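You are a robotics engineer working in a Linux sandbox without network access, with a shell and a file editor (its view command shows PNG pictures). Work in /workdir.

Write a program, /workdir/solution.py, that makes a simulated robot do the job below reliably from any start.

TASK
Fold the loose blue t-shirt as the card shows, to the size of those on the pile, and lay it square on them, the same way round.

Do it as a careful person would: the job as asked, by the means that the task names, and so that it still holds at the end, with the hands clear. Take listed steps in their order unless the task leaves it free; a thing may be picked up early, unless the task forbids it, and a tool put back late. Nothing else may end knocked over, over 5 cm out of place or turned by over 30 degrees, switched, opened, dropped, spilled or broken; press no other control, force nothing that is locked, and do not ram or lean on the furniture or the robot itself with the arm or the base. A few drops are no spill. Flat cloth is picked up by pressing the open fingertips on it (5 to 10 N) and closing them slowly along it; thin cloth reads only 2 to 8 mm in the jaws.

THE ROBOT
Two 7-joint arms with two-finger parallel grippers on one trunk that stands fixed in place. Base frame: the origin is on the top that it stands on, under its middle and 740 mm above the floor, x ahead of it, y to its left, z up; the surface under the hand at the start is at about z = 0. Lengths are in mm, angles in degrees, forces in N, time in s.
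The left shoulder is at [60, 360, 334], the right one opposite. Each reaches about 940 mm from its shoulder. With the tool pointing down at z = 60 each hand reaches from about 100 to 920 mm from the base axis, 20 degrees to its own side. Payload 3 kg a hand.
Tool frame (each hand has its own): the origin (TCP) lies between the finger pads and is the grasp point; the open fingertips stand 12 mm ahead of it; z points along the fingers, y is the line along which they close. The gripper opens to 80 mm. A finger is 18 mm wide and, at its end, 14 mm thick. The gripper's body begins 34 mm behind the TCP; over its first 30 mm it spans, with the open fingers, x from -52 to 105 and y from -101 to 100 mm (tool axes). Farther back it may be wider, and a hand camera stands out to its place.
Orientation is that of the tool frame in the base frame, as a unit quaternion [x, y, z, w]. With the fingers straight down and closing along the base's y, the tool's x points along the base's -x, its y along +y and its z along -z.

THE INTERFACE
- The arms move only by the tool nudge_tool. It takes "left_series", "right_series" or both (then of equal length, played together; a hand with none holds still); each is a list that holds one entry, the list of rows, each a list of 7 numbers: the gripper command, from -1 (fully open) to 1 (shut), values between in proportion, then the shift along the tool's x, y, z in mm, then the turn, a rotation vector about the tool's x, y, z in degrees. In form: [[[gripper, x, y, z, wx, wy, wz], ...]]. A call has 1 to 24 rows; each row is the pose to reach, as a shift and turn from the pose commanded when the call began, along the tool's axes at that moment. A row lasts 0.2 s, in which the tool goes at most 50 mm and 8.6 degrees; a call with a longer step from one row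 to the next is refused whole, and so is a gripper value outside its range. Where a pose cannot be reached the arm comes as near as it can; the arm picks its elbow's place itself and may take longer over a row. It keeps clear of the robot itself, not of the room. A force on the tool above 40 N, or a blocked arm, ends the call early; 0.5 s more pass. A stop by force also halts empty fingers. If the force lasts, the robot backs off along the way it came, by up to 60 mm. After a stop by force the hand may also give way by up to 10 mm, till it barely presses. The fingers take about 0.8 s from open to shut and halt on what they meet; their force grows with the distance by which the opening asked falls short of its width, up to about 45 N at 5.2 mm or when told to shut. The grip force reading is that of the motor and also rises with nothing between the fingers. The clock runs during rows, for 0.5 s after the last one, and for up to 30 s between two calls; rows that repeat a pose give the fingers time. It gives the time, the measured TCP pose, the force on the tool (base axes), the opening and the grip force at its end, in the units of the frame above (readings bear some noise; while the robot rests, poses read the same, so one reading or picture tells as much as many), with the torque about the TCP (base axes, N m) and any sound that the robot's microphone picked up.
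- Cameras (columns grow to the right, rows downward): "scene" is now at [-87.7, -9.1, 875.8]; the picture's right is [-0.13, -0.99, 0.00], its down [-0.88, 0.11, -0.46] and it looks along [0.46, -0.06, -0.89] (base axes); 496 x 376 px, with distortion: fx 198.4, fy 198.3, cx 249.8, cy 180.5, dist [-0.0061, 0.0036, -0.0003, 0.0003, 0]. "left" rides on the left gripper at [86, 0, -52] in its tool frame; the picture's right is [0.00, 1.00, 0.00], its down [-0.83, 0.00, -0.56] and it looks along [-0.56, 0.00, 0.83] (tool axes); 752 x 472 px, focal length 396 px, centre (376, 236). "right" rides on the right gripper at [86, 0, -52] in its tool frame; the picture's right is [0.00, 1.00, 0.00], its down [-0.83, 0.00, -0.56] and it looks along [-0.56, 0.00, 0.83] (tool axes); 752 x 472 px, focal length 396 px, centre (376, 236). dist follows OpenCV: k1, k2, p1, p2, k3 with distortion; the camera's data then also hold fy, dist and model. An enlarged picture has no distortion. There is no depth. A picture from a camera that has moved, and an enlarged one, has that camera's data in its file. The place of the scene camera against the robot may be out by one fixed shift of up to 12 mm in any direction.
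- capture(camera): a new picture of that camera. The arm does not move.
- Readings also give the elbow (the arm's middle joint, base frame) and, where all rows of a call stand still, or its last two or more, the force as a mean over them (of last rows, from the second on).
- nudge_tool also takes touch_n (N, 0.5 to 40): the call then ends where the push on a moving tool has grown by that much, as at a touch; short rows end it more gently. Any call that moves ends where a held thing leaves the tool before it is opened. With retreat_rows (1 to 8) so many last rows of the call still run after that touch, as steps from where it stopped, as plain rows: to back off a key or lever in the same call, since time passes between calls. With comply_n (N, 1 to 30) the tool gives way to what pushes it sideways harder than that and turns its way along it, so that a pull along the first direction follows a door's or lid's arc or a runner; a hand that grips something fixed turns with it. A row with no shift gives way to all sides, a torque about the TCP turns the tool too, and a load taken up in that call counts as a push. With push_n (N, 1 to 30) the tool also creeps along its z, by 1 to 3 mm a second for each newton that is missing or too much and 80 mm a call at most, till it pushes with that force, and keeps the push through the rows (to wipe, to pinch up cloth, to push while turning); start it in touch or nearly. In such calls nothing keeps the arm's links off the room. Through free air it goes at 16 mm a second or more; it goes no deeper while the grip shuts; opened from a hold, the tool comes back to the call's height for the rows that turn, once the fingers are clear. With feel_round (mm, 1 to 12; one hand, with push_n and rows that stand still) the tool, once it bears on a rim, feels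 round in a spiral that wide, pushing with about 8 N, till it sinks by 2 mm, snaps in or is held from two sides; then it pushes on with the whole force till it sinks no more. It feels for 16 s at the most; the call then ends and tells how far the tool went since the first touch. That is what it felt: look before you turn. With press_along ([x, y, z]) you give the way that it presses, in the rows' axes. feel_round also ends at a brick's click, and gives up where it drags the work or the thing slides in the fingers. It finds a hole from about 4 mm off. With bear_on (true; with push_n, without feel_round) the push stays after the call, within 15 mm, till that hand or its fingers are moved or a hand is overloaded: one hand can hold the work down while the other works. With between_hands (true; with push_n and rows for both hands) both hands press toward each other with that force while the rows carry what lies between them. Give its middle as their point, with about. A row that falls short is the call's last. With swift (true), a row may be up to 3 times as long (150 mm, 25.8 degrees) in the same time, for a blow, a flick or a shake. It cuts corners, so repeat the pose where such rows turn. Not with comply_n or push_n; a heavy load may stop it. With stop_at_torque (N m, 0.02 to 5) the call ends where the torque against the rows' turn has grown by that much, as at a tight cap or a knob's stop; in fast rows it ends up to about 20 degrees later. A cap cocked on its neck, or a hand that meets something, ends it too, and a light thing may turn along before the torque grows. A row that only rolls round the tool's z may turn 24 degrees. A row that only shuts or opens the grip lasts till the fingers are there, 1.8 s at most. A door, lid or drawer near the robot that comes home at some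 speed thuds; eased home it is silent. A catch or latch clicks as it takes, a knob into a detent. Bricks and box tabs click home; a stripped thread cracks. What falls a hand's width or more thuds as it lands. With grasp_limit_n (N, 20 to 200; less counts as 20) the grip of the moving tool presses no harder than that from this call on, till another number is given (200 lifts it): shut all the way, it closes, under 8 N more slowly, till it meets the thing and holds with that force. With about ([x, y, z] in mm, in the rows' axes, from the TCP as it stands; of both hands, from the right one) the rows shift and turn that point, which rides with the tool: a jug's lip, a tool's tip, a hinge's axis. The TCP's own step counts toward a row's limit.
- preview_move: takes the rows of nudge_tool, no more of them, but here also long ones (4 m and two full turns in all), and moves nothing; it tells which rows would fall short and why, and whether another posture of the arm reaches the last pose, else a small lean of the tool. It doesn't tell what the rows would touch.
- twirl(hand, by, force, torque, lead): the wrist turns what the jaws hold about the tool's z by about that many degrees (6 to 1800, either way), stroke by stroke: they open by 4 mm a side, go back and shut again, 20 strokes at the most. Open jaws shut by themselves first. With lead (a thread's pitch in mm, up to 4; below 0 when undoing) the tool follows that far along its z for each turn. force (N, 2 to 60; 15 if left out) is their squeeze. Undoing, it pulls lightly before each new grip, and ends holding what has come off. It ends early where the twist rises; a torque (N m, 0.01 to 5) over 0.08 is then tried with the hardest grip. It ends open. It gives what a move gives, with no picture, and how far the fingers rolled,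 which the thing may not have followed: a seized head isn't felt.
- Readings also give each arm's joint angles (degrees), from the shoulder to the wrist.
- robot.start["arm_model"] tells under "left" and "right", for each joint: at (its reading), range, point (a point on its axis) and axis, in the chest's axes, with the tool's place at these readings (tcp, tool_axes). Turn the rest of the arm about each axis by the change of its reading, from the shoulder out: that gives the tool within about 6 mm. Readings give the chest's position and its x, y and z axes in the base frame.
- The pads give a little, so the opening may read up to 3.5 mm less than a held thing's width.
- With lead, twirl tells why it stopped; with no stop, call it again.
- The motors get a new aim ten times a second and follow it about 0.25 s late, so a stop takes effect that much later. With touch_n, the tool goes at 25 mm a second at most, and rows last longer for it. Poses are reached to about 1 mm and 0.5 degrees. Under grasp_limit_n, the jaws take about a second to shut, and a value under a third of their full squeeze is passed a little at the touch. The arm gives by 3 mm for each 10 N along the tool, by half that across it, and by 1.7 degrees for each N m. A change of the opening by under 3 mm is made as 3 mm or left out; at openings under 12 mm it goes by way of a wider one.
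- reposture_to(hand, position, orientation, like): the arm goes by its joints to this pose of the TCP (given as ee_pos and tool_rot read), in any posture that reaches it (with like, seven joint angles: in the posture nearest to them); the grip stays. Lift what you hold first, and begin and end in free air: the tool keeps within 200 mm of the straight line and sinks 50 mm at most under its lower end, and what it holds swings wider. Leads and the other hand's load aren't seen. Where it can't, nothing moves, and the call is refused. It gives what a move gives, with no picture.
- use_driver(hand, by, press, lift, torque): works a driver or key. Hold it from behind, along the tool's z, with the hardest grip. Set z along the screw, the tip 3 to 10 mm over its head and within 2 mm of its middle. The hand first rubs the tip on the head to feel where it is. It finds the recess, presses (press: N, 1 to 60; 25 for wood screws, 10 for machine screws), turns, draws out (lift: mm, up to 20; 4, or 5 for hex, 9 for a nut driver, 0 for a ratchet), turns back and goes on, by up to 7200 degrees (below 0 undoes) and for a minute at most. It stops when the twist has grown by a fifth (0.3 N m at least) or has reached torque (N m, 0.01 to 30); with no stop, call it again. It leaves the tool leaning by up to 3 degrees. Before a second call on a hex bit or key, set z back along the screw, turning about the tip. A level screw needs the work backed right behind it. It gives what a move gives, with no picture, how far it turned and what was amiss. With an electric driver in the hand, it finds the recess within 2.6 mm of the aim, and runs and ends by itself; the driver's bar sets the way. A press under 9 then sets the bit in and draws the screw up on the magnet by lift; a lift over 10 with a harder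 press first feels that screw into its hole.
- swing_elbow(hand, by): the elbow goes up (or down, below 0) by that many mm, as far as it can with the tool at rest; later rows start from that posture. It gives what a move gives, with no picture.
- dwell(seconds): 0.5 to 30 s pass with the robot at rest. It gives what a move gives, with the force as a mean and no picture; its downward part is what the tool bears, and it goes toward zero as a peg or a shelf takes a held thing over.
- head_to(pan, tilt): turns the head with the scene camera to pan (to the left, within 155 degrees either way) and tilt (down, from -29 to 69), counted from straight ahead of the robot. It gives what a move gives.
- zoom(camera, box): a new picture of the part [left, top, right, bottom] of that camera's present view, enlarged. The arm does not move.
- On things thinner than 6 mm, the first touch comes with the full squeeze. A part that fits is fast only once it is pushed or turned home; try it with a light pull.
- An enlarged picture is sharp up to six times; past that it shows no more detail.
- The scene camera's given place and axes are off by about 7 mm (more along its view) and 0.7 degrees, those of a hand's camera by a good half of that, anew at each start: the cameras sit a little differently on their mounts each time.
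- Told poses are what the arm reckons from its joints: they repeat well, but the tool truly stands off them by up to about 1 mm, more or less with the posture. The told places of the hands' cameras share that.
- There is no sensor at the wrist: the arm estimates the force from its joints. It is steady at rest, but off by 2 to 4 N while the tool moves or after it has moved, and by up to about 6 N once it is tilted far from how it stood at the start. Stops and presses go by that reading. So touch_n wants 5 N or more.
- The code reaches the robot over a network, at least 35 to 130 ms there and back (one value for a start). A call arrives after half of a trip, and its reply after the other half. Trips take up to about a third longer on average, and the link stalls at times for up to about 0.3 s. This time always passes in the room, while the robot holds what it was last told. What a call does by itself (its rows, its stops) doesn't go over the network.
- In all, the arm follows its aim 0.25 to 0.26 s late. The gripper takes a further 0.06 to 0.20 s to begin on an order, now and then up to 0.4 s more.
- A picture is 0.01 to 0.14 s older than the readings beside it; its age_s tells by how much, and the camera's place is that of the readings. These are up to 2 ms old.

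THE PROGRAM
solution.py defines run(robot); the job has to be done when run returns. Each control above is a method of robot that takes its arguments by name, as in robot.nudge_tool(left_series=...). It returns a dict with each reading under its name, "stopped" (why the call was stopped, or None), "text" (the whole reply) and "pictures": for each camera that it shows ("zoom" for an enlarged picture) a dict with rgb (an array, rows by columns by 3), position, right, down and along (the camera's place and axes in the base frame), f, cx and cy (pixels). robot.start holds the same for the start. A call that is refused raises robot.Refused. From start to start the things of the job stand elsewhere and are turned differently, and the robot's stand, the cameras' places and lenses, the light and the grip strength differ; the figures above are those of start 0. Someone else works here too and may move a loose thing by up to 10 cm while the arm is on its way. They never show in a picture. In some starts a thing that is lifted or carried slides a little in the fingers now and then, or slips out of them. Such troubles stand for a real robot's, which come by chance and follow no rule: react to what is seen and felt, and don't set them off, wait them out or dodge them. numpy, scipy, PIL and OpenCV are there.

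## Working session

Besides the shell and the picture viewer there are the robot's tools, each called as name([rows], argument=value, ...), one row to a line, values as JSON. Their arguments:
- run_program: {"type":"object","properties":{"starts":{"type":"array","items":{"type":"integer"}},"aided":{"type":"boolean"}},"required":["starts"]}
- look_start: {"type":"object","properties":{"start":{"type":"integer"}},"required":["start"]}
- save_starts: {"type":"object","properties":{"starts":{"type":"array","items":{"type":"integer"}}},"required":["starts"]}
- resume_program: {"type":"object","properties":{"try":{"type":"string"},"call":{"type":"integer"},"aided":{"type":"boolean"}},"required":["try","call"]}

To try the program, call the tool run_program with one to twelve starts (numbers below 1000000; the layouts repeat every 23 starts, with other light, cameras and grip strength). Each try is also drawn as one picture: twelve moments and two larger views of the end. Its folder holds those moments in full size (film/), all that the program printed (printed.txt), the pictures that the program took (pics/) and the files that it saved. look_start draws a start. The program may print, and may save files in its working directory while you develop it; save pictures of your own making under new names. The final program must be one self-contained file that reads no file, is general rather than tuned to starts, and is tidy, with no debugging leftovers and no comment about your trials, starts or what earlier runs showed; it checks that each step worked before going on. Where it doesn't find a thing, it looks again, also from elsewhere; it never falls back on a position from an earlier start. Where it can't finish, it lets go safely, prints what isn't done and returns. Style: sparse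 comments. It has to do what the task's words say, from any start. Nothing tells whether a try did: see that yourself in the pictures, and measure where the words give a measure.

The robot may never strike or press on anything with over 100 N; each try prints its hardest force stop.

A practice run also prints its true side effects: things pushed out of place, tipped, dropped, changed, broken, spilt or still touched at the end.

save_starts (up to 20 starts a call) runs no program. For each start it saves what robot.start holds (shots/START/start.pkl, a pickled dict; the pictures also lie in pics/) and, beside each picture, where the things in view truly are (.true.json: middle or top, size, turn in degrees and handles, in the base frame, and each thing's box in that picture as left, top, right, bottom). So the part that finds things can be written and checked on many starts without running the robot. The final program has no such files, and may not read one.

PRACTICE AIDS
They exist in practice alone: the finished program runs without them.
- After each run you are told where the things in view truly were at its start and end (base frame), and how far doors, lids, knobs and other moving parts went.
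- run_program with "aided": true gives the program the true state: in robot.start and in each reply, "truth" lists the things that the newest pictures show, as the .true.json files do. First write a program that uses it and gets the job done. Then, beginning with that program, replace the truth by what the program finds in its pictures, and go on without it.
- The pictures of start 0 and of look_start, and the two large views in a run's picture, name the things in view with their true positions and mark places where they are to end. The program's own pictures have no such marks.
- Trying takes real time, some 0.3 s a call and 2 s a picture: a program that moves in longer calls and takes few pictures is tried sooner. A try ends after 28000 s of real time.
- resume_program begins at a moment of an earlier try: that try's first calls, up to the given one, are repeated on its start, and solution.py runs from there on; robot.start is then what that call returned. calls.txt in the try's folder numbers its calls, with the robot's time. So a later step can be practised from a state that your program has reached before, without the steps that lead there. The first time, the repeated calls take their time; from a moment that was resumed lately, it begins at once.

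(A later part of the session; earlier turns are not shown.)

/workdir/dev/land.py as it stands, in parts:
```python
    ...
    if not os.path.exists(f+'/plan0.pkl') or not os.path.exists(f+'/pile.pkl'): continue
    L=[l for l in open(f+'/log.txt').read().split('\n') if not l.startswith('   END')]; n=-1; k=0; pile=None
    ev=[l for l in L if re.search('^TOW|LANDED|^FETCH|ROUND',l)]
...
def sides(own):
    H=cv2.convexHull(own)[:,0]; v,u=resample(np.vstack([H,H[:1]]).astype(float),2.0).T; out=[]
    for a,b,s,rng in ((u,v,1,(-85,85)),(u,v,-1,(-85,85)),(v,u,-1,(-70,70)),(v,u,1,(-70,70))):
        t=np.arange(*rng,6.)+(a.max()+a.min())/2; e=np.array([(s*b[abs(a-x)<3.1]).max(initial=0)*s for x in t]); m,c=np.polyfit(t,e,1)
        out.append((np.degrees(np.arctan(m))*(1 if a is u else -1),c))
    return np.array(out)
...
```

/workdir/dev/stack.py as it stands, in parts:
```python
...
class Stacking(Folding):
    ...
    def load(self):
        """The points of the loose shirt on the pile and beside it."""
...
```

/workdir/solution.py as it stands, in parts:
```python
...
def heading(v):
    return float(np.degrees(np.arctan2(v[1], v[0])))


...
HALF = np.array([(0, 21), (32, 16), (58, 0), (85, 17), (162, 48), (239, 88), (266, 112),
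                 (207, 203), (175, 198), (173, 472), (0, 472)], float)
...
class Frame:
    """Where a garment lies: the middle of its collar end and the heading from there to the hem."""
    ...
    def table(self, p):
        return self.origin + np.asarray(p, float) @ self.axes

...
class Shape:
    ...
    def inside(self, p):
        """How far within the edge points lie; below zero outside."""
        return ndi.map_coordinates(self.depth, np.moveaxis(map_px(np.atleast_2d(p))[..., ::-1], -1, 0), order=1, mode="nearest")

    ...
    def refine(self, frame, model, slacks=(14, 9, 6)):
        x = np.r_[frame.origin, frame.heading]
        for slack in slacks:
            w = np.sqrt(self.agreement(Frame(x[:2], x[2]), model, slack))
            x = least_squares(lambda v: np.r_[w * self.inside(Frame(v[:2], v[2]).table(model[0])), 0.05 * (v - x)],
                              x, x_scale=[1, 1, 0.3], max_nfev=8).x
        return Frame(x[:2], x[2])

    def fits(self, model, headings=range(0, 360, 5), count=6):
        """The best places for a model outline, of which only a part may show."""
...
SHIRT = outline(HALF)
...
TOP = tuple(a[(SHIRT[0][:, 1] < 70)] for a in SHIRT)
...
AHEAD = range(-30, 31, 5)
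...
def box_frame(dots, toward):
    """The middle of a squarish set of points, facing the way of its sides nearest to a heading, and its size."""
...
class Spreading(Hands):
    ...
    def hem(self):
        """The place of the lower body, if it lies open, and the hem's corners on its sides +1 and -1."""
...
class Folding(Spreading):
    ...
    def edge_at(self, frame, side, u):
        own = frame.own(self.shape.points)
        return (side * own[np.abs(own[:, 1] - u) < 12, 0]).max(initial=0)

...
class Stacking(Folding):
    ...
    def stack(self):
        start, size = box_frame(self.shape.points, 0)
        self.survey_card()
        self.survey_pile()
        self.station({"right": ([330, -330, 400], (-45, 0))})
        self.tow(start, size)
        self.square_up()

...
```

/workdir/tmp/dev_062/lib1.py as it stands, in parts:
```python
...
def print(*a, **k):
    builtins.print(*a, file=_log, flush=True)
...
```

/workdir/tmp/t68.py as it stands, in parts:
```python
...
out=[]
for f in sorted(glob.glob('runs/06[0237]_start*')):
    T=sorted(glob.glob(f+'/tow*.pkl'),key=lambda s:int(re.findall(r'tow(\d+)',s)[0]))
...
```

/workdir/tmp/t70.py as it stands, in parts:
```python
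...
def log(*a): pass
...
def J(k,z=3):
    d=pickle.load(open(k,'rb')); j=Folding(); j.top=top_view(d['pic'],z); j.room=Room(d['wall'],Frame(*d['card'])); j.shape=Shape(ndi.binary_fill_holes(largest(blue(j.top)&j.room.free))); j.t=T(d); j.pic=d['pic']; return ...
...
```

View /workdir/tmp/m.png

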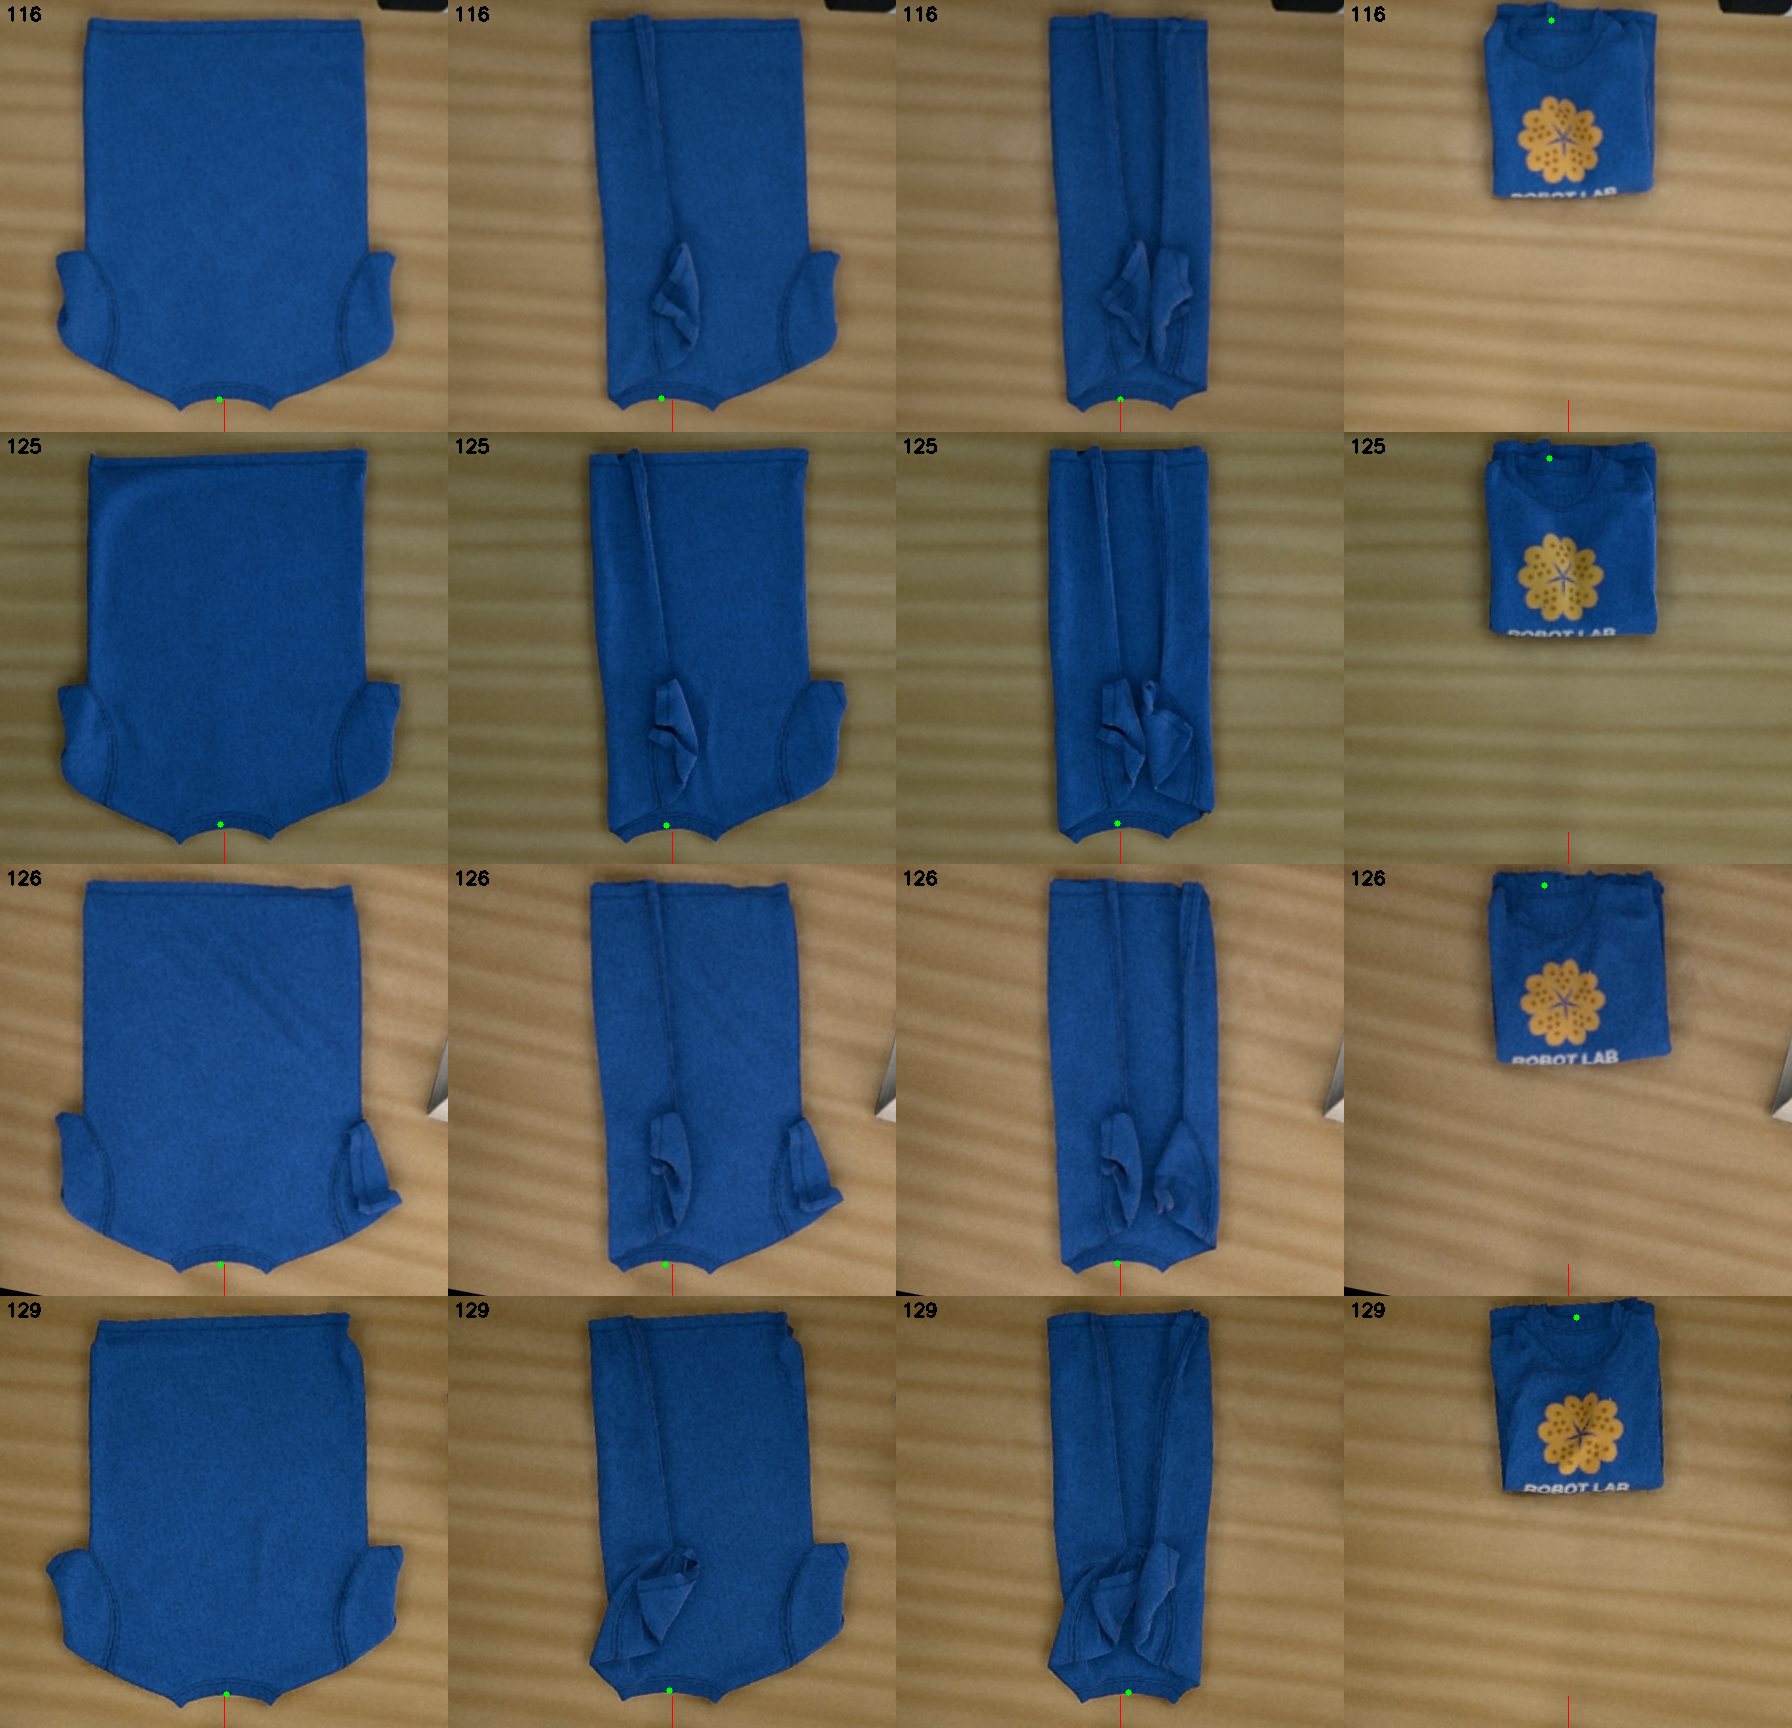

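```bash
cd /workdir && cat > tmp/t71.py <<'E'
import sys; A=sys.argv; sys.argv=sys.argv[:1]; __name__='x'
exec(open('/workdir/tmp/t70.py').read())
def collar(j,F):
    own=F.own(j.shape.points); vs=np.arange(-100,101,2.); 
    line=F.table(np.stack(np.meshgrid(vs,np.arange(-60,90,1.)),-1)); d=j.shape.inside(line); u=(d>0).argmax(0)-60.; u[~(d>0).any(0)]=90
    return vs,u
NECK=tuple(a[abs(TOP[0][:,0])<72] for a in TOP)
rows=[]
for f in sorted(glob.glob('runs/06[0237]_start*')):
    ks=sorted(glob.glob(f+'/k*.pkl')); log_=open(f+'/log.txt').read().split('FLAT')[1:]
    S=[i for i,k in enumerate(ks) if 'side' in k and 'side' not in ks[i-1]]
    for i,L in zip(S,log_):
        j=J(ks[i-1]); top=j.shape.refine(j.shape.fits(SHIRT,AHEAD)[0],TOP); F=Frame(top.origin,heading(j.hem()[0].table(HALF[-1])-top.origin))
        P=[np.array(eval(m)) for m in re.findall(r"pinch \S+ \{'\w+': \((\[.*?\])",L)]; W=re.findall(r"pinch \S+ \{'\w+': \(\[.*?\], ([\d.]+)",L); sh=[np.array(eval(m)) for m in re.findall(r"fine \w+ (\[.*?\])",L)]
        if len(P)<4 or i+1>=len(ks) or 'side' not in ks[i+1]: continue
        line=90 if '067' in f else (100 if 1 else 0)
        r=dict(f=f[5:],F=F,line=line,g1=F.own(P[0][:2]-sh[0]),g2=F.own(P[2][:2]-sh[2]),w1=float(W[0]),w2=float(W[2]),sh=sh)
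        for n,k in enumerate(ks[i-1:i+2]):
            j=J(k); c=j.shape.refine(Frame(F.origin,F.heading),NECK,(20,14,9,6,4)); r[f'n{n}']=F.own(c.table([0,21])); r[f't{n}']=F.own(j.t['neck']) if j.t else np.full(2,np.nan)
            r[f'L{n}']=np.array([j.edge_at(F,1,u) for u in (40,70,100,160,245,340,440)]); r[f'R{n}']=np.array([j.edge_at(F,-1,u) for u in (40,70,100,160,245,340,440)])
        if i+2<len(ks) and 'pack' in ks[i+2]:
            j=J(ks[i+2],12); B,size=box_frame(j.shape.points,0); r['size']=size; r['pn']=B.own(j.t['neck']) if j.t else np.full(2,np.nan); r['pk']=ks[i+2]
        r['k']=ks[i-1:i+3]; rows.append(r)
        print(r['f'],'g1',r['g1'].round(),r['w1'],'n',[round(r[f'n{n}'][0]) for n in range(3)],'t',[np.round(r[f't{n}'][0]).item() for n in range(3)],'L1-n',(r['L1']-r['n1'][0]).round()[:3],'g2',r['g2'].round(),'off2',(r['n2'][0]-(r['L2']-r['R2'])/2).round()[:5],'w',(r['L2']+r['R2']).round()[:3],'pn',r.get('pn',np.zeros(1))[0].round())
pickle.dump([{k:v for k,v in r.items() if k!='F'} for r in rows],open('tmp/sides.pkl','wb'))
E
python tmp/t71.py; grep -n "FIRST_LINE, " runs/06[0237]_start*/solution.py | awk -F: '{print substr($1,1,8), $3}' | sort | uniq -c
```

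```text
060_start69 g1 [214. 158.] 3.6 n [2, 7, 9] t [4.0, 9.0, 10.0] L1-n [93. 92. 93.] g2 [-194.  116.] off2 [-0. -1. -0.  4.  7.] w [182. 182. 184.] pn -5.0
060_start71 g1 [185.  95.] 4.2 n [-1, 6, -5] t [-7.0, 1.0, -11.0] L1-n [83. 85. 86.] g2 [-189.   97.] off2 [ 4.  2.  1.  0. -1.] w [174. 176. 178.] pn 4.0
060_start72 g1 [207. 166.] 3.6 n [0, 4, -9] t [-5.0, 0.0, -13.0] L1-n [92. 92. 93.] g2 [-188.  103.] off2 [-5. -5. -5. -3. -3.] w [176. 180. 182.] pn -12.0
060_start75 g1 [187. 109.] 3.5 n [2, 1, -5] t [-2.0, -1.0, -9.0] L1-n [ 98.  99. 101.] g2 [-204.  161.] off2 [ -6.  -8.  -8.  -9. -12.] w [182. 184. 186.] pn -10.0
060_start78 g1 [211. 159.] 3.7 n [0, 1, -6] t [2.0, 4.0, -4.0] L1-n [98. 97. 96.] g2 [-183.  102.] off2 [-4. -4. -3. -2. -3.] w [182. 184. 184.] pn -5.0
060_start79 g1 [204. 162.] 3.5 n [1, 4, -4] t [-5.0, -1.0, -12.0] L1-n [98. 98. 96.] g2 [-187.  102.] off2 [-8. -8. -7. -5. -2.] w [178. 178. 180.] pn -15.0
060_start80 g1 [208. 160.] 3.8 n [0, 5, -1] t [-4.0, 3.0, -5.0] L1-n [99. 96. 92.] g2 [-200.  166.] off2 [-1. -2. -2.  0.  2.] w [196. 193. 187.] pn -4.0
060_start81 g1 [208. 162.] 3.2 n [2, 6, -4] t [0.0, 3.0, -6.0] L1-n [87. 84. 84.] g2 [-183.  118.] off2 [4. 4. 4. 6. 3.] w [180. 182. 182.] pn 3.0
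060_start83 g1 [198. 169.] 3.8 n [0, 6, -6] t [2.0, 8.0, -4.0] L1-n [90. 90. 89.] g2 [-184.  107.] off2 [ 0. -0. -0.  1.  1.] w [180. 181. 183.] pn 2.0
060_start87 g1 [206. 146.] 6.8 n [1, -4, -13] t [-6.0, -10.0, -21.0] L1-n [91. 93. 93.] g2 [-184.  103.] off2 [-1. -2. -3. -3. -3.] w [182. 184. 186.] pn -11.0
060_start88 g1 [186.  95.] 4.2 n [0, 6, -6] t [0.0, 6.0, -7.0] L1-n [82. 82. 84.] g2 [-184.   96.] off2 [5. 4. 4. 4. 3.] w [176. 178. 182.] pn 2.0
062_start100 g1 [192.  90.] 4.4 n [-1, 5, -5] t [-1.0, 4.0, -5.0] L1-n [86. 88. 89.] g2 [-191.  108.] off2 [ 1.  0.  0. -2. -3.] w [177. 181. 184.] pn -4.0
062_start100 g1 [191.  96.] 4.2 n [0, 8, -2] t [-1.0, 8.0, -2.0] L1-n [85. 86. 87.] g2 [-187.  113.] off2 [ 3.  1.  1. -0. -1.] w [180. 181. 184.] pn 3.0
062_start105 g1 [188.  99.] 4.2 n [0, 6, -2] t [-5.0, 2.0, -8.0] L1-n [86. 86. 84.] g2 [-194.  109.] off2 [4. 3. 3. 3. 2.] w [180. 178. 178.] pn 11.0
062_start107 g1 [204. 157.] 3.6 n [1, 3, -6] t [2.0, 5.0, -5.0] L1-n [97. 96. 94.] g2 [-192.  110.] off2 [-8. -6. -5. -3. -2.] w [176. 180. 182.] pn -6.0
062_start108 g1 [189.  95.] 4.3 n [-1, 0, -7] t [-1.0, 0.0, -8.0] L1-n [89. 90. 92.] g2 [-183.  101.] off2 [-1. -1. -2. -2. -6.] w [178. 180. 182.] pn 1.0
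062_start109 g1 [211. 160.] 3.6 n [0, 2, -7] t [-1.0, 2.0, -8.0] L1-n [95. 94. 92.] g2 [-191.  113.] off2 [-5. -5. -4. -1. -1.] w [180. 180. 182.] pn 1.0
062_start109 g1 [190. 107.] 4.2 n [1, 4, -8] t [0.0, 4.0, -8.0] L1-n [84. 85. 85.] g2 [-186.  102.] off2 [1. 1. 1. 1. 1.] w [180. 180. 180.] pn 5.0
062_start112 g1 [181.  92.] 4.3 n [1, 9, 2] t [3.0, 11.0, 4.0] L1-n [82. 81. 79.] g2 [-200.  142.] off2 [12. 12. 12.  9.  7.] w [190. 188. 188.] pn 24.0
062_start112 g1 [205. 150.] 3.5 n [3, 3, -4] t [3.0, 6.0, -2.0] L1-n [90. 91. 91.] g2 [-205.  163.] off2 [ 4.  4.  4.  1. -0.] w [192. 190. 188.] pn 10.0
062_start113 g1 [211. 160.] 3.6 n [-1, 4, -4] t [-2.0, 2.0, -7.0] L1-n [99. 97. 95.] g2 [-186.  100.] off2 [-8. -7. -6. -5. -6.] w [179. 180. 179.] pn -10.0
062_start114 g1 [242. 119.] 2.9 n [-2, 6, -3] t [-3.0, 5.0, -5.0] L1-n [95. 94. 94.] g2 [-187.  103.] off2 [-3. -3. -3. -1. -4.] w [180. 184. 186.] pn 0.0
062_start93 g1 [204.  93.] 4.2 n [-2, 2, 1] t [1.0, 4.0, 3.0] L1-n [93. 95. 95.] g2 [-194.  125.] off2 [-1. -1. -2. -1. -1.] w [182. 186. 188.] pn 4.0
062_start93 g1 [186. 103.] 4.2 n [-3, 1, -3] t [0.0, 4.0, 0.0] L1-n [87. 86. 87.] g2 [-190.  146.] off2 [6. 5. 4. 3. 1.] w [192. 190. 190.] pn 10.0
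062_start96 g1 [192. 105.] 4.5 n [0, 3, -4] t [1.0, 5.0, -3.0] L1-n [86. 88. 88.] g2 [-202.  170.] off2 [7. 6. 5. 2. 0.] w [192. 194. 196.] pn 8.0
062_start97 g1 [191. 130.] 5.2 n [0, -3, -9] t [-2.0, -4.0, -11.0] L1-n [95. 95. 93.] g2 [-191.  103.] off2 [-2. -3. -4. -1. -2.] w [184. 186. 186.] pn -3.0
062_start99 g1 [211. 163.] 2.6 n [-1, 3, -9] t [-2.0, 2.0, -9.0] L1-n [100.  98.  97.] g2 [-189.  109.] off2 [-12.  -9. -10.  -9.  -9.] w [176. 178. 182.] pn -9.0
063_start1012 g1 [207. 147.] 4.3 n [-1, -3, -11] t [nan, nan, nan] L1-n [97. 96. 95.] g2 [-182.   98.] off2 [-8. -6. -4. -2. -2.] w [178. 180. 182.] pn nan
063_start1014 g1 [187. 105.] 4.7 n [0, 4, 2] t [nan, nan, nan] L1-n [83. 82. 84.] g2 [-186.  125.] off2 [12. 13. 13. 12.  8.] w [190. 191. 195.] pn nan
063_start1015 g1 [209. 146.] 4.6 n [0, 2, -6] t [nan, nan, nan] L1-n [96. 97. 96.] g2 [-180.  100.] off2 [-7. -5. -5. -2. -1.] w [179. 180. 183.] pn nan
063_start1018 g1 [203. 172.] 3.7 n [-2, 5, -6] t [nan, nan, nan] L1-n [99. 97. 93.] g2 [-186.  105.] off2 [-6. -6. -5. -3. -3.] w [186. 184. 182.] pn nan
063_start1020 g1 [191.  97.] 4.1 n [0, 9, 2] t [nan, nan, nan] L1-n [85. 85. 85.] g2 [-203.  168.] off2 [11. 10. 10.  7.  5.] w [197. 198. 197.] pn nan
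063_start1020 g1 [184. 103.] 4.2 n [0, 6, 0] t [nan, nan, nan] L1-n [82. 82. 83.] g2 [-207.  101.] off2 [12. 12. 11. 11.  7.] w [191. 192. 194.] pn nan
063_start1021 g1 [201. 158.] 4.1 n [1, 4, -4] t [nan, nan, nan] L1-n [101. 100.  98.] g2 [-189.  107.] off2 [-10.  -9. -10.  -8.  -5.] w [178. 182. 180.] pn nan
063_start1023 g1 [197. 123.] 5.9 n [1, -5, -11] t [nan, nan, nan] L1-n [90. 91. 92.] g2 [-207.  174.] off2 [ 7.  6.  5.  3. -3.] w [202. 202. 202.] pn nan
063_start1023 g1 [189.  96.] 3.9 n [0, 4, -2] t [nan, nan, nan] L1-n [87. 88. 89.] g2 [-189.  137.] off2 [6. 5. 4. 3. 1.] w [187. 189. 191.] pn nan
063_start1024 g1 [188.  99.] 4.1 n [7, 12, 9] t [nan, nan, nan] L1-n [78. 79. 80.] g2 [-194.   91.] off2 [20. 20. 20. 18. 16.] w [198. 199. 201.] pn nan
063_start1024 g1 [186.  85.] 3.7 n [0, 7, -5] t [nan, nan, nan] L1-n [81. 82. 82.] g2 [-181.  107.] off2 [8. 8. 7. 5. 4.] w [180. 182. 184.] pn nan
063_start1026 g1 [216. 155.] 2.2 n [-2, 4, -3] t [nan, nan, nan] L1-n [107. 106.  99.] g2 [-185.  104.] off2 [-14. -12.  -9.  -6.  -6.] w [186. 185. 181.] pn nan
063_start1027 g1 [215. 150.] 3.4 n [0, 3, -4] t [nan, nan, nan] L1-n [99. 99. 97.] g2 [-203.  163.] off2 [-5. -5. -5. -4. -5.] w [192. 192. 192.] pn nan
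063_start1030 g1 [206. 149.] 3.6 n [-1, -1, -5] t [nan, nan, nan] L1-n [103. 101. 102.] g2 [-201.  170.] off2 [-6. -5. -6. -4. -6.] w [190. 192. 190.] pn nan
063_start1033 g1 [189. 140.] 3.4 n [0, 0, -10] t [nan, nan, nan] L1-n [98. 97. 97.] g2 [-187.  101.] off2 [-8. -9. -8. -7. -6.] w [178. 177. 179.] pn nan
067_start116 g1 [192. 103.] 4.7 n [0, 6, -7] t [6.0, 13.0, -1.0] L1-n [75. 74. 75.] g2 [-187.   92.] off2 [13. 12. 12. 12. 10.] w [175. 178. 181.] pn 22.0
067_start119 g1 [207. 159.] 4.0 n [-2, 2, -9] t [-5.0, -1.0, -14.0] L1-n [88. 87. 86.] g2 [-188.  107.] off2 [2. 4. 3. 3. 2.] w [178. 180. 181.] pn -2.0
067_start120 g1 [200. 157.] 5.8 n [-1, 0, -3] t [-7.0, -5.0, -8.0] L1-n [84. 84. 81.] g2 [-191.  148.] off2 [21. 23. 24. 24. 23.] w [212. 214. 216.] pn 25.0
067_start120 g1 [190. 103.] 4.8 n [0, 1, -7] t [-3.0, -1.0, -10.0] L1-n [74. 76. 76.] g2 [-192.  117.] off2 [14. 12. 12. 12. 11.] w [180. 184. 184.] pn 15.0
067_start122 g1 [207. 165.] 3.8 n [-1, 3, -8] t [-3.0, 1.0, -11.0] L1-n [85. 85. 85.] g2 [-186.   99.] off2 [4. 3. 2. 4. 4.] w [180. 182. 182.] pn 6.0
067_start123 g1 [209. 167.] 2.5 n [2, 7, -2] t [-2.0, 2.0, -8.0] L1-n [89. 85. 84.] g2 [-197.  104.] off2 [1. 2. 3. 5. 6.] w [179. 179. 179.] pn -1.0
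067_start125 g1 [188.  95.] 4.2 n [-1, 2, -1] t [4.0, 7.0, 3.0] L1-n [78. 78. 78.] g2 [-203.  167.] off2 [18. 18. 17. 15. 11.] w [194. 194. 194.] pn 25.0
067_start126 g1 [189.  98.] 4.4 n [2, -2, -5] t [3.0, 0.0, -4.0] L1-n [77. 79. 80.] g2 [-195.  102.] off2 [14. 14. 13. 13. 14.] w [182. 185. 187.] pn 27.0
067_start126 g1 [188.  99.] 4.0 n [1, 5, -1] t [4.0, 9.0, 3.0] L1-n [74. 74. 75.] g2 [-191.  105.] off2 [21. 22. 22. 20. 17.] w [193. 198. 201.] pn 37.0
067_start128 g1 [206. 159.] 4.0 n [0, 2, -2] t [-2.0, 1.0, -4.0] L1-n [86. 85. 84.] g2 [-210.  160.] off2 [ 7.  8.  9. 10. 10.] w [188. 190. 190.] pn 7.0
067_start129 g1 [208. 168.] 2.2 n [-1, 2, -12] t [-3.0, 3.0, -11.0] L1-n [99. 98. 88.] g2 [-197.  105.] off2 [-6. -4.  1.  3.  3.] w [189. 187. 180.] pn -5.0
067_start131 g1 [211. 152.] 3.5 n [0, 4, -5] t [3.0, 8.0, -2.0] L1-n [86. 86. 85.] g2 [-190.  104.] off2 [3. 2. 3. 5. 5.] w [180. 180. 182.] pn 8.0
067_start132 g1 [210. 152.] 4.0 n [-1, -4, -11] t [-4.0, -6.0, -15.0] L1-n [90. 90. 89.] g2 [-193.  105.] off2 [0. 0. 1. 4. 4.] w [178. 178. 182.] pn 3.0
067_start136 g1 [210. 162.] 3.3 n [0, 2, -5] t [2.0, 5.0, -4.0] L1-n [87. 88. 86.] g2 [-184.  105.] off2 [3. 3. 4. 6. 7.] w [179. 181. 183.] pn 7.0
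     12 runs/060 FIRST_LINE, SECOND_LINE = np.array([100.0, 111.0]), np.array([198.0, 212.0])
     12 runs/062 FIRST_LINE, SECOND_LINE = np.array([100.0, 111.0]), np.array([198.0, 209.0])
     12 runs/063 FIRST_LINE, SECOND_LINE = np.array([100.0, 111.0]), np.array([198.0, 209.0])
     12 runs/067 FIRST_LINE, SECOND_LINE = np.array([90.0, 101.0]), np.array([198.0, 210.0])
```

```bash
cd /workdir && cat > tmp/t72.py <<'E'
import pickle, numpy as np
R=pickle.load(open('tmp/sides.pkl','rb')); np.set_printoptions(precision=2,suppress=True,linewidth=200)
def fit(name,y,**X):
    y=np.array(y,float); A=np.c_[np.ones(len(y)),np.array(list(X.values()),float).T]; m=np.isfinite(y); c=np.linalg.lstsq(A[m],y[m],rcond=None)[0]; r=y-A@c
    print(name,'sd',y[m].std().round(1),'->',r[m].std().round(1),'max',np.abs(r[m]).max().round(1),dict(zip(['c',*X],c.round(3).tolist())),'worst',[(R[i]['f'],round(r[i])) for i in np.argsort(-np.abs(np.nan_to_num(r)))[:3]])
u1=[r['g1'][1]-130 for r in R]; v1=[r['g1'][0]-200 for r in R]; u2=[r['g2'][1]-130 for r in R]; v2=[-r['g2'][0]-195 for r in R]; ln=np.array([r['line'] for r in R])
Ln=np.array([r['L1'][:3].mean()-r['n1'][0] for r in R])
fit('L-n-line',Ln-ln,u1=u1); fit('L-n-line',Ln-ln,u1=u1,v1=v1); fit('L-n',Ln,u1=u1,v1=v1,ln=ln-90)
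fit('L-line',[r['L1'][2]-r['line'] for r in R],u1=u1,v1=v1); fit('n1',[r['n1'][0] for r in R],u1=u1,v1=v1)
fit('L245',[r['L1'][4]-r['line'] for r in R],u1=u1,v1=v1); fit('L440',[r['L1'][6]-r['line'] for r in R],u1=u1,v1=v1)
w=np.array([(r['L2']+r['R2'])[:3].mean() for r in R]); off=np.array([r['n2'][0]-(r['L2']-r['R2'])[:3].mean()/2 for r in R])
L1=[r['L1'][2]-90 for r in R]
fit('w',w,u2=u2); fit('w',w,u2=u2,v2=v2); fit('w',w,u2=u2,v2=v2,L1=L1,u1=u1); fit('w',w,u2=u2,v2=v2,L1=L1,u1=u1,drag=[r['n2'][0]-r['n1'][0] for r in R])
fit('w245',[(r['L2']+r['R2'])[4] for r in R],u2=u2,v2=v2,u1=u1,L1=L1)
fit('off',off,u1=u1,u2=u2,ln=ln-90); fit('off',off,Ln=Ln-85,w=w-182)
fit('pn',[r['pn'][0]-(r['t2'][0]-r['n2'][0]) if 'pn' in r else np.nan for r in R],off=off)
fit('packw',[r['size'][0] if 'size' in r else np.nan for r in R],w=w-182,w245=[(r['L2']+r['R2'])[4]-190 for r in R],off=off,ln=ln-90)
for r,a,b in zip(R,w,off): print(r['f'][:3]+r['f'][9:],r['g2'].round(),r['w2'],round(a),round(r['n2'][0]-r['n1'][0]),r.get('size',np.zeros(1)).round(), end=' | ')
E
python tmp/t72.py
```

```text
L-n-line sd 6.3 -> 4.2 max 11.7 {'c': -8.439, 'u1': 0.159} worst [('060_start81', -12), ('060_start75', 11), ('062_start93', 9)]
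L-n-line sd 6.3 -> 4.0 max 12.3 {'c': -8.323, 'u1': 0.113, 'v1': 0.163} worst [('060_start75', 12), ('060_start81', -12), ('067_start129', 8)]
L-n sd 7.1 -> 4.0 max 12.5 {'c': 82.127, 'u1': 0.111, 'v1': 0.165, 'ln': 0.94} worst [('060_start75', 12), ('060_start81', -12), ('063_start1030', 7)]
L-line sd 4.5 -> 3.2 max 10.9 {'c': -5.532, 'u1': 0.048, 'v1': 0.169} worst [('060_start75', 11), ('060_start81', -8), ('063_start1023', -7)]
n1 sd 3.3 -> 3.2 max 8.6 {'c': 3.261, 'u1': -0.03, 'v1': 0.014} worst [('063_start1023', -9), ('063_start1024', 8), ('067_start132', -7)]
L245 sd 3.5 -> 3.1 max 8.3 {'c': -0.475, 'u1': -0.069, 'v1': 0.088} worst [('060_start75', 8), ('063_start1021', 6), ('067_start120', -6)]
L440 sd 3.1 -> 3.0 max 8.4 {'c': 10.465, 'u1': -0.015, 'v1': 0.063} worst [('067_start120', -8), ('062_start100', -8), ('062_start113', 7)]
w sd 7.3 -> 5.6 max 23.5 {'c': 187.313, 'u2': 0.186} worst [('067_start120', 23), ('063_start1024', 19), ('067_start126', 15)]
w sd 7.3 -> 5.5 max 24.5 {'c': 187.448, 'u2': 0.154, 'v2': 0.147} worst [('067_start120', 24), ('063_start1024', 18), ('067_start126', 14)]
w sd 7.3 -> 5.1 max 20.7 {'c': 188.024, 'u2': 0.167, 'v2': 0.084, 'L1': -0.32, 'u1': -0.006} worst [('067_start120', 21), ('063_start1024', 18), ('067_start126', 11)]
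w sd 7.3 -> 4.7 max 17.7 {'c': 193.334, 'u2': 0.136, 'v2': 0.042, 'L1': -0.321, 'u1': 0.007, 'drag': 0.752} worst [('067_start120', 18), ('063_start1024', 15), ('067_start126', 9)]
w245 sd 5.7 -> 4.5 max 13.7 {'c': 195.308, 'u2': 0.027, 'v2': -0.089, 'u1': -0.057, 'L1': -0.432} worst [('067_start120', 14), ('063_start1020', 13), ('063_start1014', 12)]
off sd 8.1 -> 5.2 max 16.6 {'c': 10.816, 'u1': -0.161, 'u2': 0.058, 'ln': -1.047} worst [('063_start1024', 17), ('067_start120', 15), ('060_start75', -13)]
off sd 8.1 -> 1.2 max 2.7 {'c': 4.529, 'Ln': -0.918, 'w': 0.462} worst [('062_start109', -3), ('063_start1023', -3), ('067_start126', 2)]
pn sd 10.4 -> 3.6 max 10.6 {'c': 1.793, 'off': 1.295} worst [('062_start105', 11), ('060_start69', -8), ('062_start100', -7)]
packw sd 6.3 -> 4.9 max 14.8 {'c': 208.769, 'w': 0.279, 'w245': 0.135, 'off': 0.213, 'ln': -0.039} worst [('062_start112', 15), ('067_start122', 12), ('067_start126', 10)]
06069 [-194.  116.] 4.7 183 2 [203. 239.] | 06071 [-189.   97.] 4.4 176 -11 [210. 242.] | 06072 [-188.  103.] 4.0 179 -13 [210. 236.] | 06075 [-204.  161.] 4.5 184 -7 [206. 236.] | 06078 [-183.  102.] 4.3 184 -7 [204. 238.] | 06079 [-187.  102.] 4.3 179 -8 [208. 236.] | 06080 [-200.  166.] 3.4 192 -6 [212. 246.] | 06081 [-183.  118.] 4.0 182 -9 [206. 238.] | 06083 [-184.  107.] 4.2 181 -12 [203. 234.] | 06087 [-184.  103.] 4.1 184 -9 [207. 235.] | 06088 [-184.   96.] 4.2 179 -11 [205. 237.] | 062100 [-191.  108.] 4.2 181 -10 [202. 388.] | 062100 [-187.  113.] 4.4 181 -10 [210. 237.] | 062105 [-194.  109.] 3.8 179 -8 [206. 227.] | 062107 [-192.  110.] 4.0 180 -9 [216. 240.] | 062108 [-183.  101.] 4.6 180 -7 [209. 238.] | 062109 [-191.  113.] 4.2 181 -9 [204. 240.] | 062109 [-186.  102.] 4.3 180 -12 [210. 234.] | 062112 [-200.  142.] 4.7 189 -7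 [229. 234.] | 062112 [-205.  163.] 4.3 190 -8 [214. 234.] | 062113 [-186.  100.] 4.2 179 -8 [208. 237.] | 062114 [-187.  103.] 4.0 184 -9 [208. 227.] | 06293 [-194.  125.] 4.8 185 -1 [206. 235.] | 06293 [-190.  146.] 4.5 191 -4 [216. 238.] | 06296 [-202.  170.] 3.0 194 -7 [214. 236.] | 06297 [-191.  103.] 4.8 186 -6 [216. 236.] | 06299 [-189.  109.] 4.6 179 -12 [211. 240.] | 0631012 [-182.   98.] 4.3 180 -8 [210. 237.] | 0631014 [-186.  125.] 3.1 192 -2 [212. 241.] | 0631015 [-180.  100.] 4.6 181 -8 [208. 237.] | 0631018 [-186.  105.] 4.3 184 -10 [210. 241.] | 0631020 [-203.  168.] 2.9 197 -7 [211. 236.] | 0631020 [-207.  101.] 3.7 192 -7 [212. 240.] | 0631021 [-189.  107.] 4.1 180 -8 [208. 237.] | 0631023 [-207.  174.] 2.5 202 -6 [225. 348.] | 0631023 [-189.  137.] 3.9 189 -6 [206. 235.] | 0631024 [-194.   91.] 4.1 200 -3 [223. 238.] | 0631024 [-181.  107.] 4.8 182 -11 [208. 234.] | 0631026 [-185.  104.] 4.0 184 -7 [200. 241.] | 0631027 [-203.  163.] 3.8 192 -8 [207. 237.] | 0631030 [-201.  170.] 3.6 191 -4 [208. 237.] | 0631033 [-187.  101.] 3.8 178 -10 [204. 240.] | 067116 [-187.   92.] 3.7 178 -13 [212. 239.] | 067119 [-188.  107.] 4.3 180 -11 [213. 229.] | 067120 [-191.  148.] 2.2 214 -3 [228. 234.] | 067120 [-192.  117.] 3.8 183 -8 [210. 236.] | 067122 [-186.   99.] 4.5 181 -11 [222. 238.] | 067123 [-197.  104.] 4.0 179 -10 [212. 235.] | 067125 [-203.  167.] 3.1 194 -3 [210. 240.] | 067126 [-195.  102.] 4.0 185 -4 [224. 233.] | 067126 [-191.  105.] 3.6 197 -6 [217. 238.] | 067128 [-210.  160.] 4.0 190 -4 [206. 238.] | 067129 [-197.  105.] 4.5 185 -14 [207. 236.] | 067131 [-190.  104.] 4.2 181 -9 [203. 236.] | 067132 [-193.  105.] 4.7 179 -7 [204. 238.] | 067136 [-184.  105.] 4.1 181 -8 [208. 237.] | 
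```

```bash
cd /workdir && for d in runs/067_start*; do echo "== $d"; sed -n '/PATTING/,$p' $d/log.txt | grep -E "RELIEF|PAT |pressed|END" | sed -E 's/END \[\[.*\]\] top ([0-9.]+) neck.*/top \1/' | cut -c1-90 | tr '\n' ';' | sed 's/  */ /g'; echo; done; cat tmp/t67.py
```

```text
== runs/067_start116
 top 99.0;RELIEF [74.4, 88.0, 95.0, 103.2] [214.9, 243.9];PAT [95.8, -45.1] 103.25 [-60.0, -36.0] -4.18; top 99.0;RELIEF [73.3, 87.3, 94.3, 98.5] [214.7, 244.1];PAT [96.0, -41.2] 98.45 [-60.0, -36.0] -4.1;PAT [44.4, -70.4] 96.75 [-90.0, -36.0] 16.4; pressed to 15.4 [-1.7, 2.1, 5.9];PAT [-64.9, 57.6] 96.6 [-60.0, -6.0] 20.17; pressed to 13.0 [-0.3, 0.6, 5.0]; top 96.0;RELIEF [73.3, 85.9, 91.9, 99.7] [216.3, 244.9];
== runs/067_start119
 top 97.0;RELIEF [70.2, 83.1, 91.4, 95.9] [219.7, 247.3];PAT [-42.0, -63.7] 95.9 [-90.0, -12.0] 23.74; pressed to 12.4 [-0.5, 1.5, 5.5]; top 96.0;RELIEF [69.2, 82.3, 88.6, 91.9] [219.9, 246.8];PAT [-82.1, 47.7] 91.89 [-60.0, 0.0] 32.93; pressed to 10.0 [-0.4, 0.7, 4.7];PAT [48.9, 21.9] 91.61 [-60.0, -24.0] 19.15; pressed to 12.6 [0.8, 0.3, 6.8];PAT [-66.9, -47.9] 90.62 [-90.0, 0.0] 16.22; pressed to 12.4 [-0.4, 0.0, 6.7]; top 95.0;RELIEF [70.7, 83.3, 88.3, 91.6] [220.1, 246.1];
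== runs/067_start120
 top 101.0;RELIEF [72.7, 85.1, 92.5, 95.6] [215.1, 238.8];PAT [73.0, -68.2] 95.64 [-90.0, -36.0] 0.45; pressed to 13.6 [-1.7, 3.6, 6.6]; top 94.0;RELIEF [72.7, 84.6, 90.8, 94.2] [213.7, 240.7];PAT [-95.7, 0.1] 94.24 [-60.0, -6.0] 20.77; pressed to 9.2 [-2.3, 0.5, 3.9];PAT [54.4, -26.3] 93.56 [-60.0, -36.0] 7.04; pressed to 15.6 [0.0, 0.9, 5.6];PAT [-80.0, 37.1] 91.88 [-60.0, -6.0] 17.32; pressed to 10.6 [-1.7, 1.5, 4.0]; top 94.0;RELIEF [72.9, 84.3, 88.9, 91.4] [214.7, 239.7];
== runs/067_start122
 top 96.0;RELIEF [72.7, 87.7, 93.0, 104.0] [220.0, 244.0];PAT [-98.0, -56.0] 104.0 [-90.0, -6.0] 17.29; pressed to 5.3 [-1.4, 2.4, 10.3]; top 96.0;RELIEF [72.1, 87.1, 91.8, 94.1] [220.0, 244.0];PAT [-8.0, -58.0] 94.08 [-90.0, -30.0] 20.54; pressed to 9.8 [-1.4, 1.7, 5.2];PAT [-52.0, -12.0] 93.06 [-90.0, -18.0] 15.32; pressed to 13.0 [-1.5, 1.9, 7.8];PAT [34.0, -6.0] 92.79 [-90.0, -36.0] 8.96; pressed to 12.6 [-1.6, 1.1, 7.4]; top 96.0;RELIEF [72.1, 85.1, 89.7, 92.7] [221.0, 246.3];
== runs/067_start123
 top 100.0;RELIEF [66.7, 82.6, 89.8, 96.8] [222.0, 240.0];PAT [-27.0, -64.0] 96.78 [-90.0, -30.0] 16.43; pressed to 12.9 [0.5, 1.7, 5.1]; top 95.0;RELIEF [71.1, 85.4, 89.6, 93.0] [224.0, 238.0];PAT [24.0, -39.0] 93.03 [-60.0, -36.0] 14.63; pressed to 12.9 [-0.5, -0.3, 6.2];PAT [-28.0, -17.0] 92.4 [-60.0, -24.0] 17.19; pressed to 13.4 [0.8, 0.9, 5.7];PAT [46.0, -5.0] 90.81 [-60.0, -36.0] 19.38; pressed to 12.7 [-0.3, 1.3, 7.3]; top 94.0;RELIEF [72.3, 85.4, 89.2, 91.1] [220.0, 238.0];
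== runs/067_start125
 top 98.0;RELIEF [69.1, 83.0, 90.4, 94.6] [214.0, 246.0];PAT [55.0, -37.0] 94.64 [-30.0, -36.0] 16.94; pressed to 14.5 [-1.7, -0.1, 5.6]; top 96.0;RELIEF [72.0, 85.4, 91.1, 93.9] [214.0, 246.0];PAT [39.0, -21.0] 93.94 [-30.0, -30.0] 16.82; pressed to 13.3 [-1.0, -0.4, 4.7];PAT [-91.0, -21.0] 93.3 [-60.0, 0.0] 15.55; pressed to 10.8 [0.0, -1.2, 4.5];PAT [-69.0, 35.0] 93.26 [-30.0, 0.0] 18.37; pressed to 9.9 [-0.6, 0.6, 4.9]; top 96.0;RELIEF [69.5, 82.2, 86.6, 90.8] [216.0, 246.0];
== runs/067_start126
 top 100.0;RELIEF [72.7, 83.0, 92.7, 99.5] [222.0, 246.0];PAT [63.0, -53.0] 99.49 [-90.0, -36.0] -4.46; top 100.0;RELIEF [71.7, 82.7, 92.5, 99.1] [222.0, 246.0];PAT [65.0, -55.0] 99.05 [-90.0, -36.0] -5.47;PAT [29.0, -73.0] 94.77 [-90.0, -36.0] 6.39; pressed to 14.8 [0.4, -0.4, 8.7];PAT [87.0, -21.0] 94.7 [-60.0, -36.0] -5.81; top 100.0;RELIEF [71.7, 79.8, 89.1, 96.6] [226.1, 244.6];
== runs/067_start128
 top 103.0;RELIEF [72.4, 85.5, 95.0, 101.7] [220.0, 240.0];PAT [84.0, 10.0] 101.74 [-90.0, -36.0] -6.76; top 103.0;RELIEF [72.0, 84.0, 93.9, 100.4] [219.9, 241.8];PAT [83.5, 11.3] 100.43 [-90.0, -36.0] -6.6;PAT [70.1, -102.5] 98.77 [-90.0, -36.0] 8.5; pressed to 11.1 [2.0, -0.3, 5.1];PAT [14.7, -57.8] 95.51 [-90.0, -30.0] 15.08; pressed to 10.0 [1.8, -1.5, 4.6]; top 101.0;RELIEF [72.4, 83.7, 91.1, 97.9] [218.0, 242.0];
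== runs/067_start129
 top 98.0;RELIEF [70.1, 87.7, 93.3, 98.4] [212.0, 248.0];PAT [76.0, -10.0] 98.39 [-60.0, -36.0] 8.78; pressed to 10.1 [-1.0, -1.2, 6.5]; top 97.0;RELIEF [70.8, 86.8, 92.1, 96.4] [214.5, 244.9];PAT [-27.7, -41.6] 96.38 [-60.0, -18.0] 17.11; pressed to 12.4 [1.1, -0.8, 6.7];PAT [-91.3, 61.5] 93.73 [-60.0, 0.0] 25.08; pressed to 6.2 [-0.7, -0.6, 8.0];PAT [34.4, -52.6] 93.49 [-60.0, -36.0] 19.85; pressed to 11.3 [0.2, 1.7, 6.4]; top 95.0;RELIEF [69.1, 84.0, 88.7, 91.9] [212.0, 246.0];
== runs/067_start131
 top 97.0;RELIEF [69.1, 81.9, 88.8, 92.5] [212.9, 234.4];PAT [36.8, -19.4] 92.49 [-90.0, -36.0] 12.85; pressed to 11.1 [0.1, -1.4, 8.9]; top 97.0;RELIEF [69.7, 82.6, 88.2, 91.6] [214.7, 232.5];PAT [-57.9, -5.9] 91.58 [-90.0, -18.0] 22.78; pressed to 11.0 [0.3, -1.2, 8.3];PAT [-90.1, 62.9] 91.52 [-60.0, -6.0] 22.99; pressed to 4.8 [0.3, -0.3, 6.8];PAT [-72.9, -43.5] 91.2 [-90.0, -12.0] 18.62; pressed to 10.0 [1.5, 0.0, 7.5]; top 95.0;RELIEF [66.3, 80.7, 86.0, 88.3] [217.3, 234.4];
== runs/067_start132
 top 96.0;RELIEF [74.1, 86.5, 91.2, 94.4] [215.7, 238.7];PAT [-54.6, -48.3] 94.37 [-90.0, -12.0] 20.29; pressed to 14.0 [0.6, 2.1, 5.8]; top 96.0;RELIEF [74.0, 86.0, 90.2, 93.0] [215.5, 238.9];PAT [-92.4, 53.2] 93.03 [-60.0, 0.0] 30.11; pressed to 9.2 [-0.9, 0.7, 5.7];PAT [68.6, -87.1] 91.91 [-90.0, -36.0] 6.77; pressed to 12.0 [2.1, 1.1, 5.6];PAT [70.0, 27.4] 91.83 [-60.0, -30.0] 17.08; pressed to 13.4 [1.4, 0.2, 6.0]; top 92.0;RELIEF [73.8, 85.0, 88.5, 91.5] [214.8, 239.0];
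== runs/067_start136
 top 97.0;RELIEF [72.6, 85.1, 90.0, 95.4] [212.0, 240.0];PAT [68.0, -92.0] 95.4 [-90.0, -36.0] -9.58; top 97.0;RELIEF [73.3, 85.4, 90.5, 94.4] [212.0, 240.0];PAT [66.0, -98.0] 94.37 [-90.0, -36.0] -9.87;PAT [-42.0, 8.0] 93.57 [-60.0, -18.0] 21.5; pressed to 12.3 [0.4, 0.5, 6.7];PAT [-56.0, -34.0] 93.09 [-90.0, -18.0] 17.05; pressed to 14.5 [0.6, 0.6, 7.0]; top 97.0;RELIEF [72.4, 85.5, 89.8, 95.9] [212.0, 240.0];
import sys; sys.argv=sys.argv[:1]
exec(open('/workdir/dev/land.py').read())
for (f,n),d in DB.items():
    t=next((t for t in d['truth'] or [] if t['name']=='blue t-shirt'),None); pics=pickle.load(open(f+f"/tow{d['k']}.pkl",'rb'))['pics']; P=Frame(*d['p']['pile'][:2]); H=d['p']['pile'][2]
    B,size=box_frame(P.table(d['own']),P.heading); xy=grid(B,130); Z=relief(pics,xy,H+np.arange(-10,70,1.0)); own=B.own(xy); m=(abs(own)<size/2-10).all(-1); z=ndi.gaussian_filter(Z,2)[m]
    print(f[5:],n,'H',H,'p10,50,90,99.5',np.percentile(z,[10,50,90,99.5]).round().tolist(),'up',round(np.percentile(z,99.5)-np.median(z)),'true top',t and t['top_z'],t and round(t['top_z']-np.percentile(z,99.5)))
```

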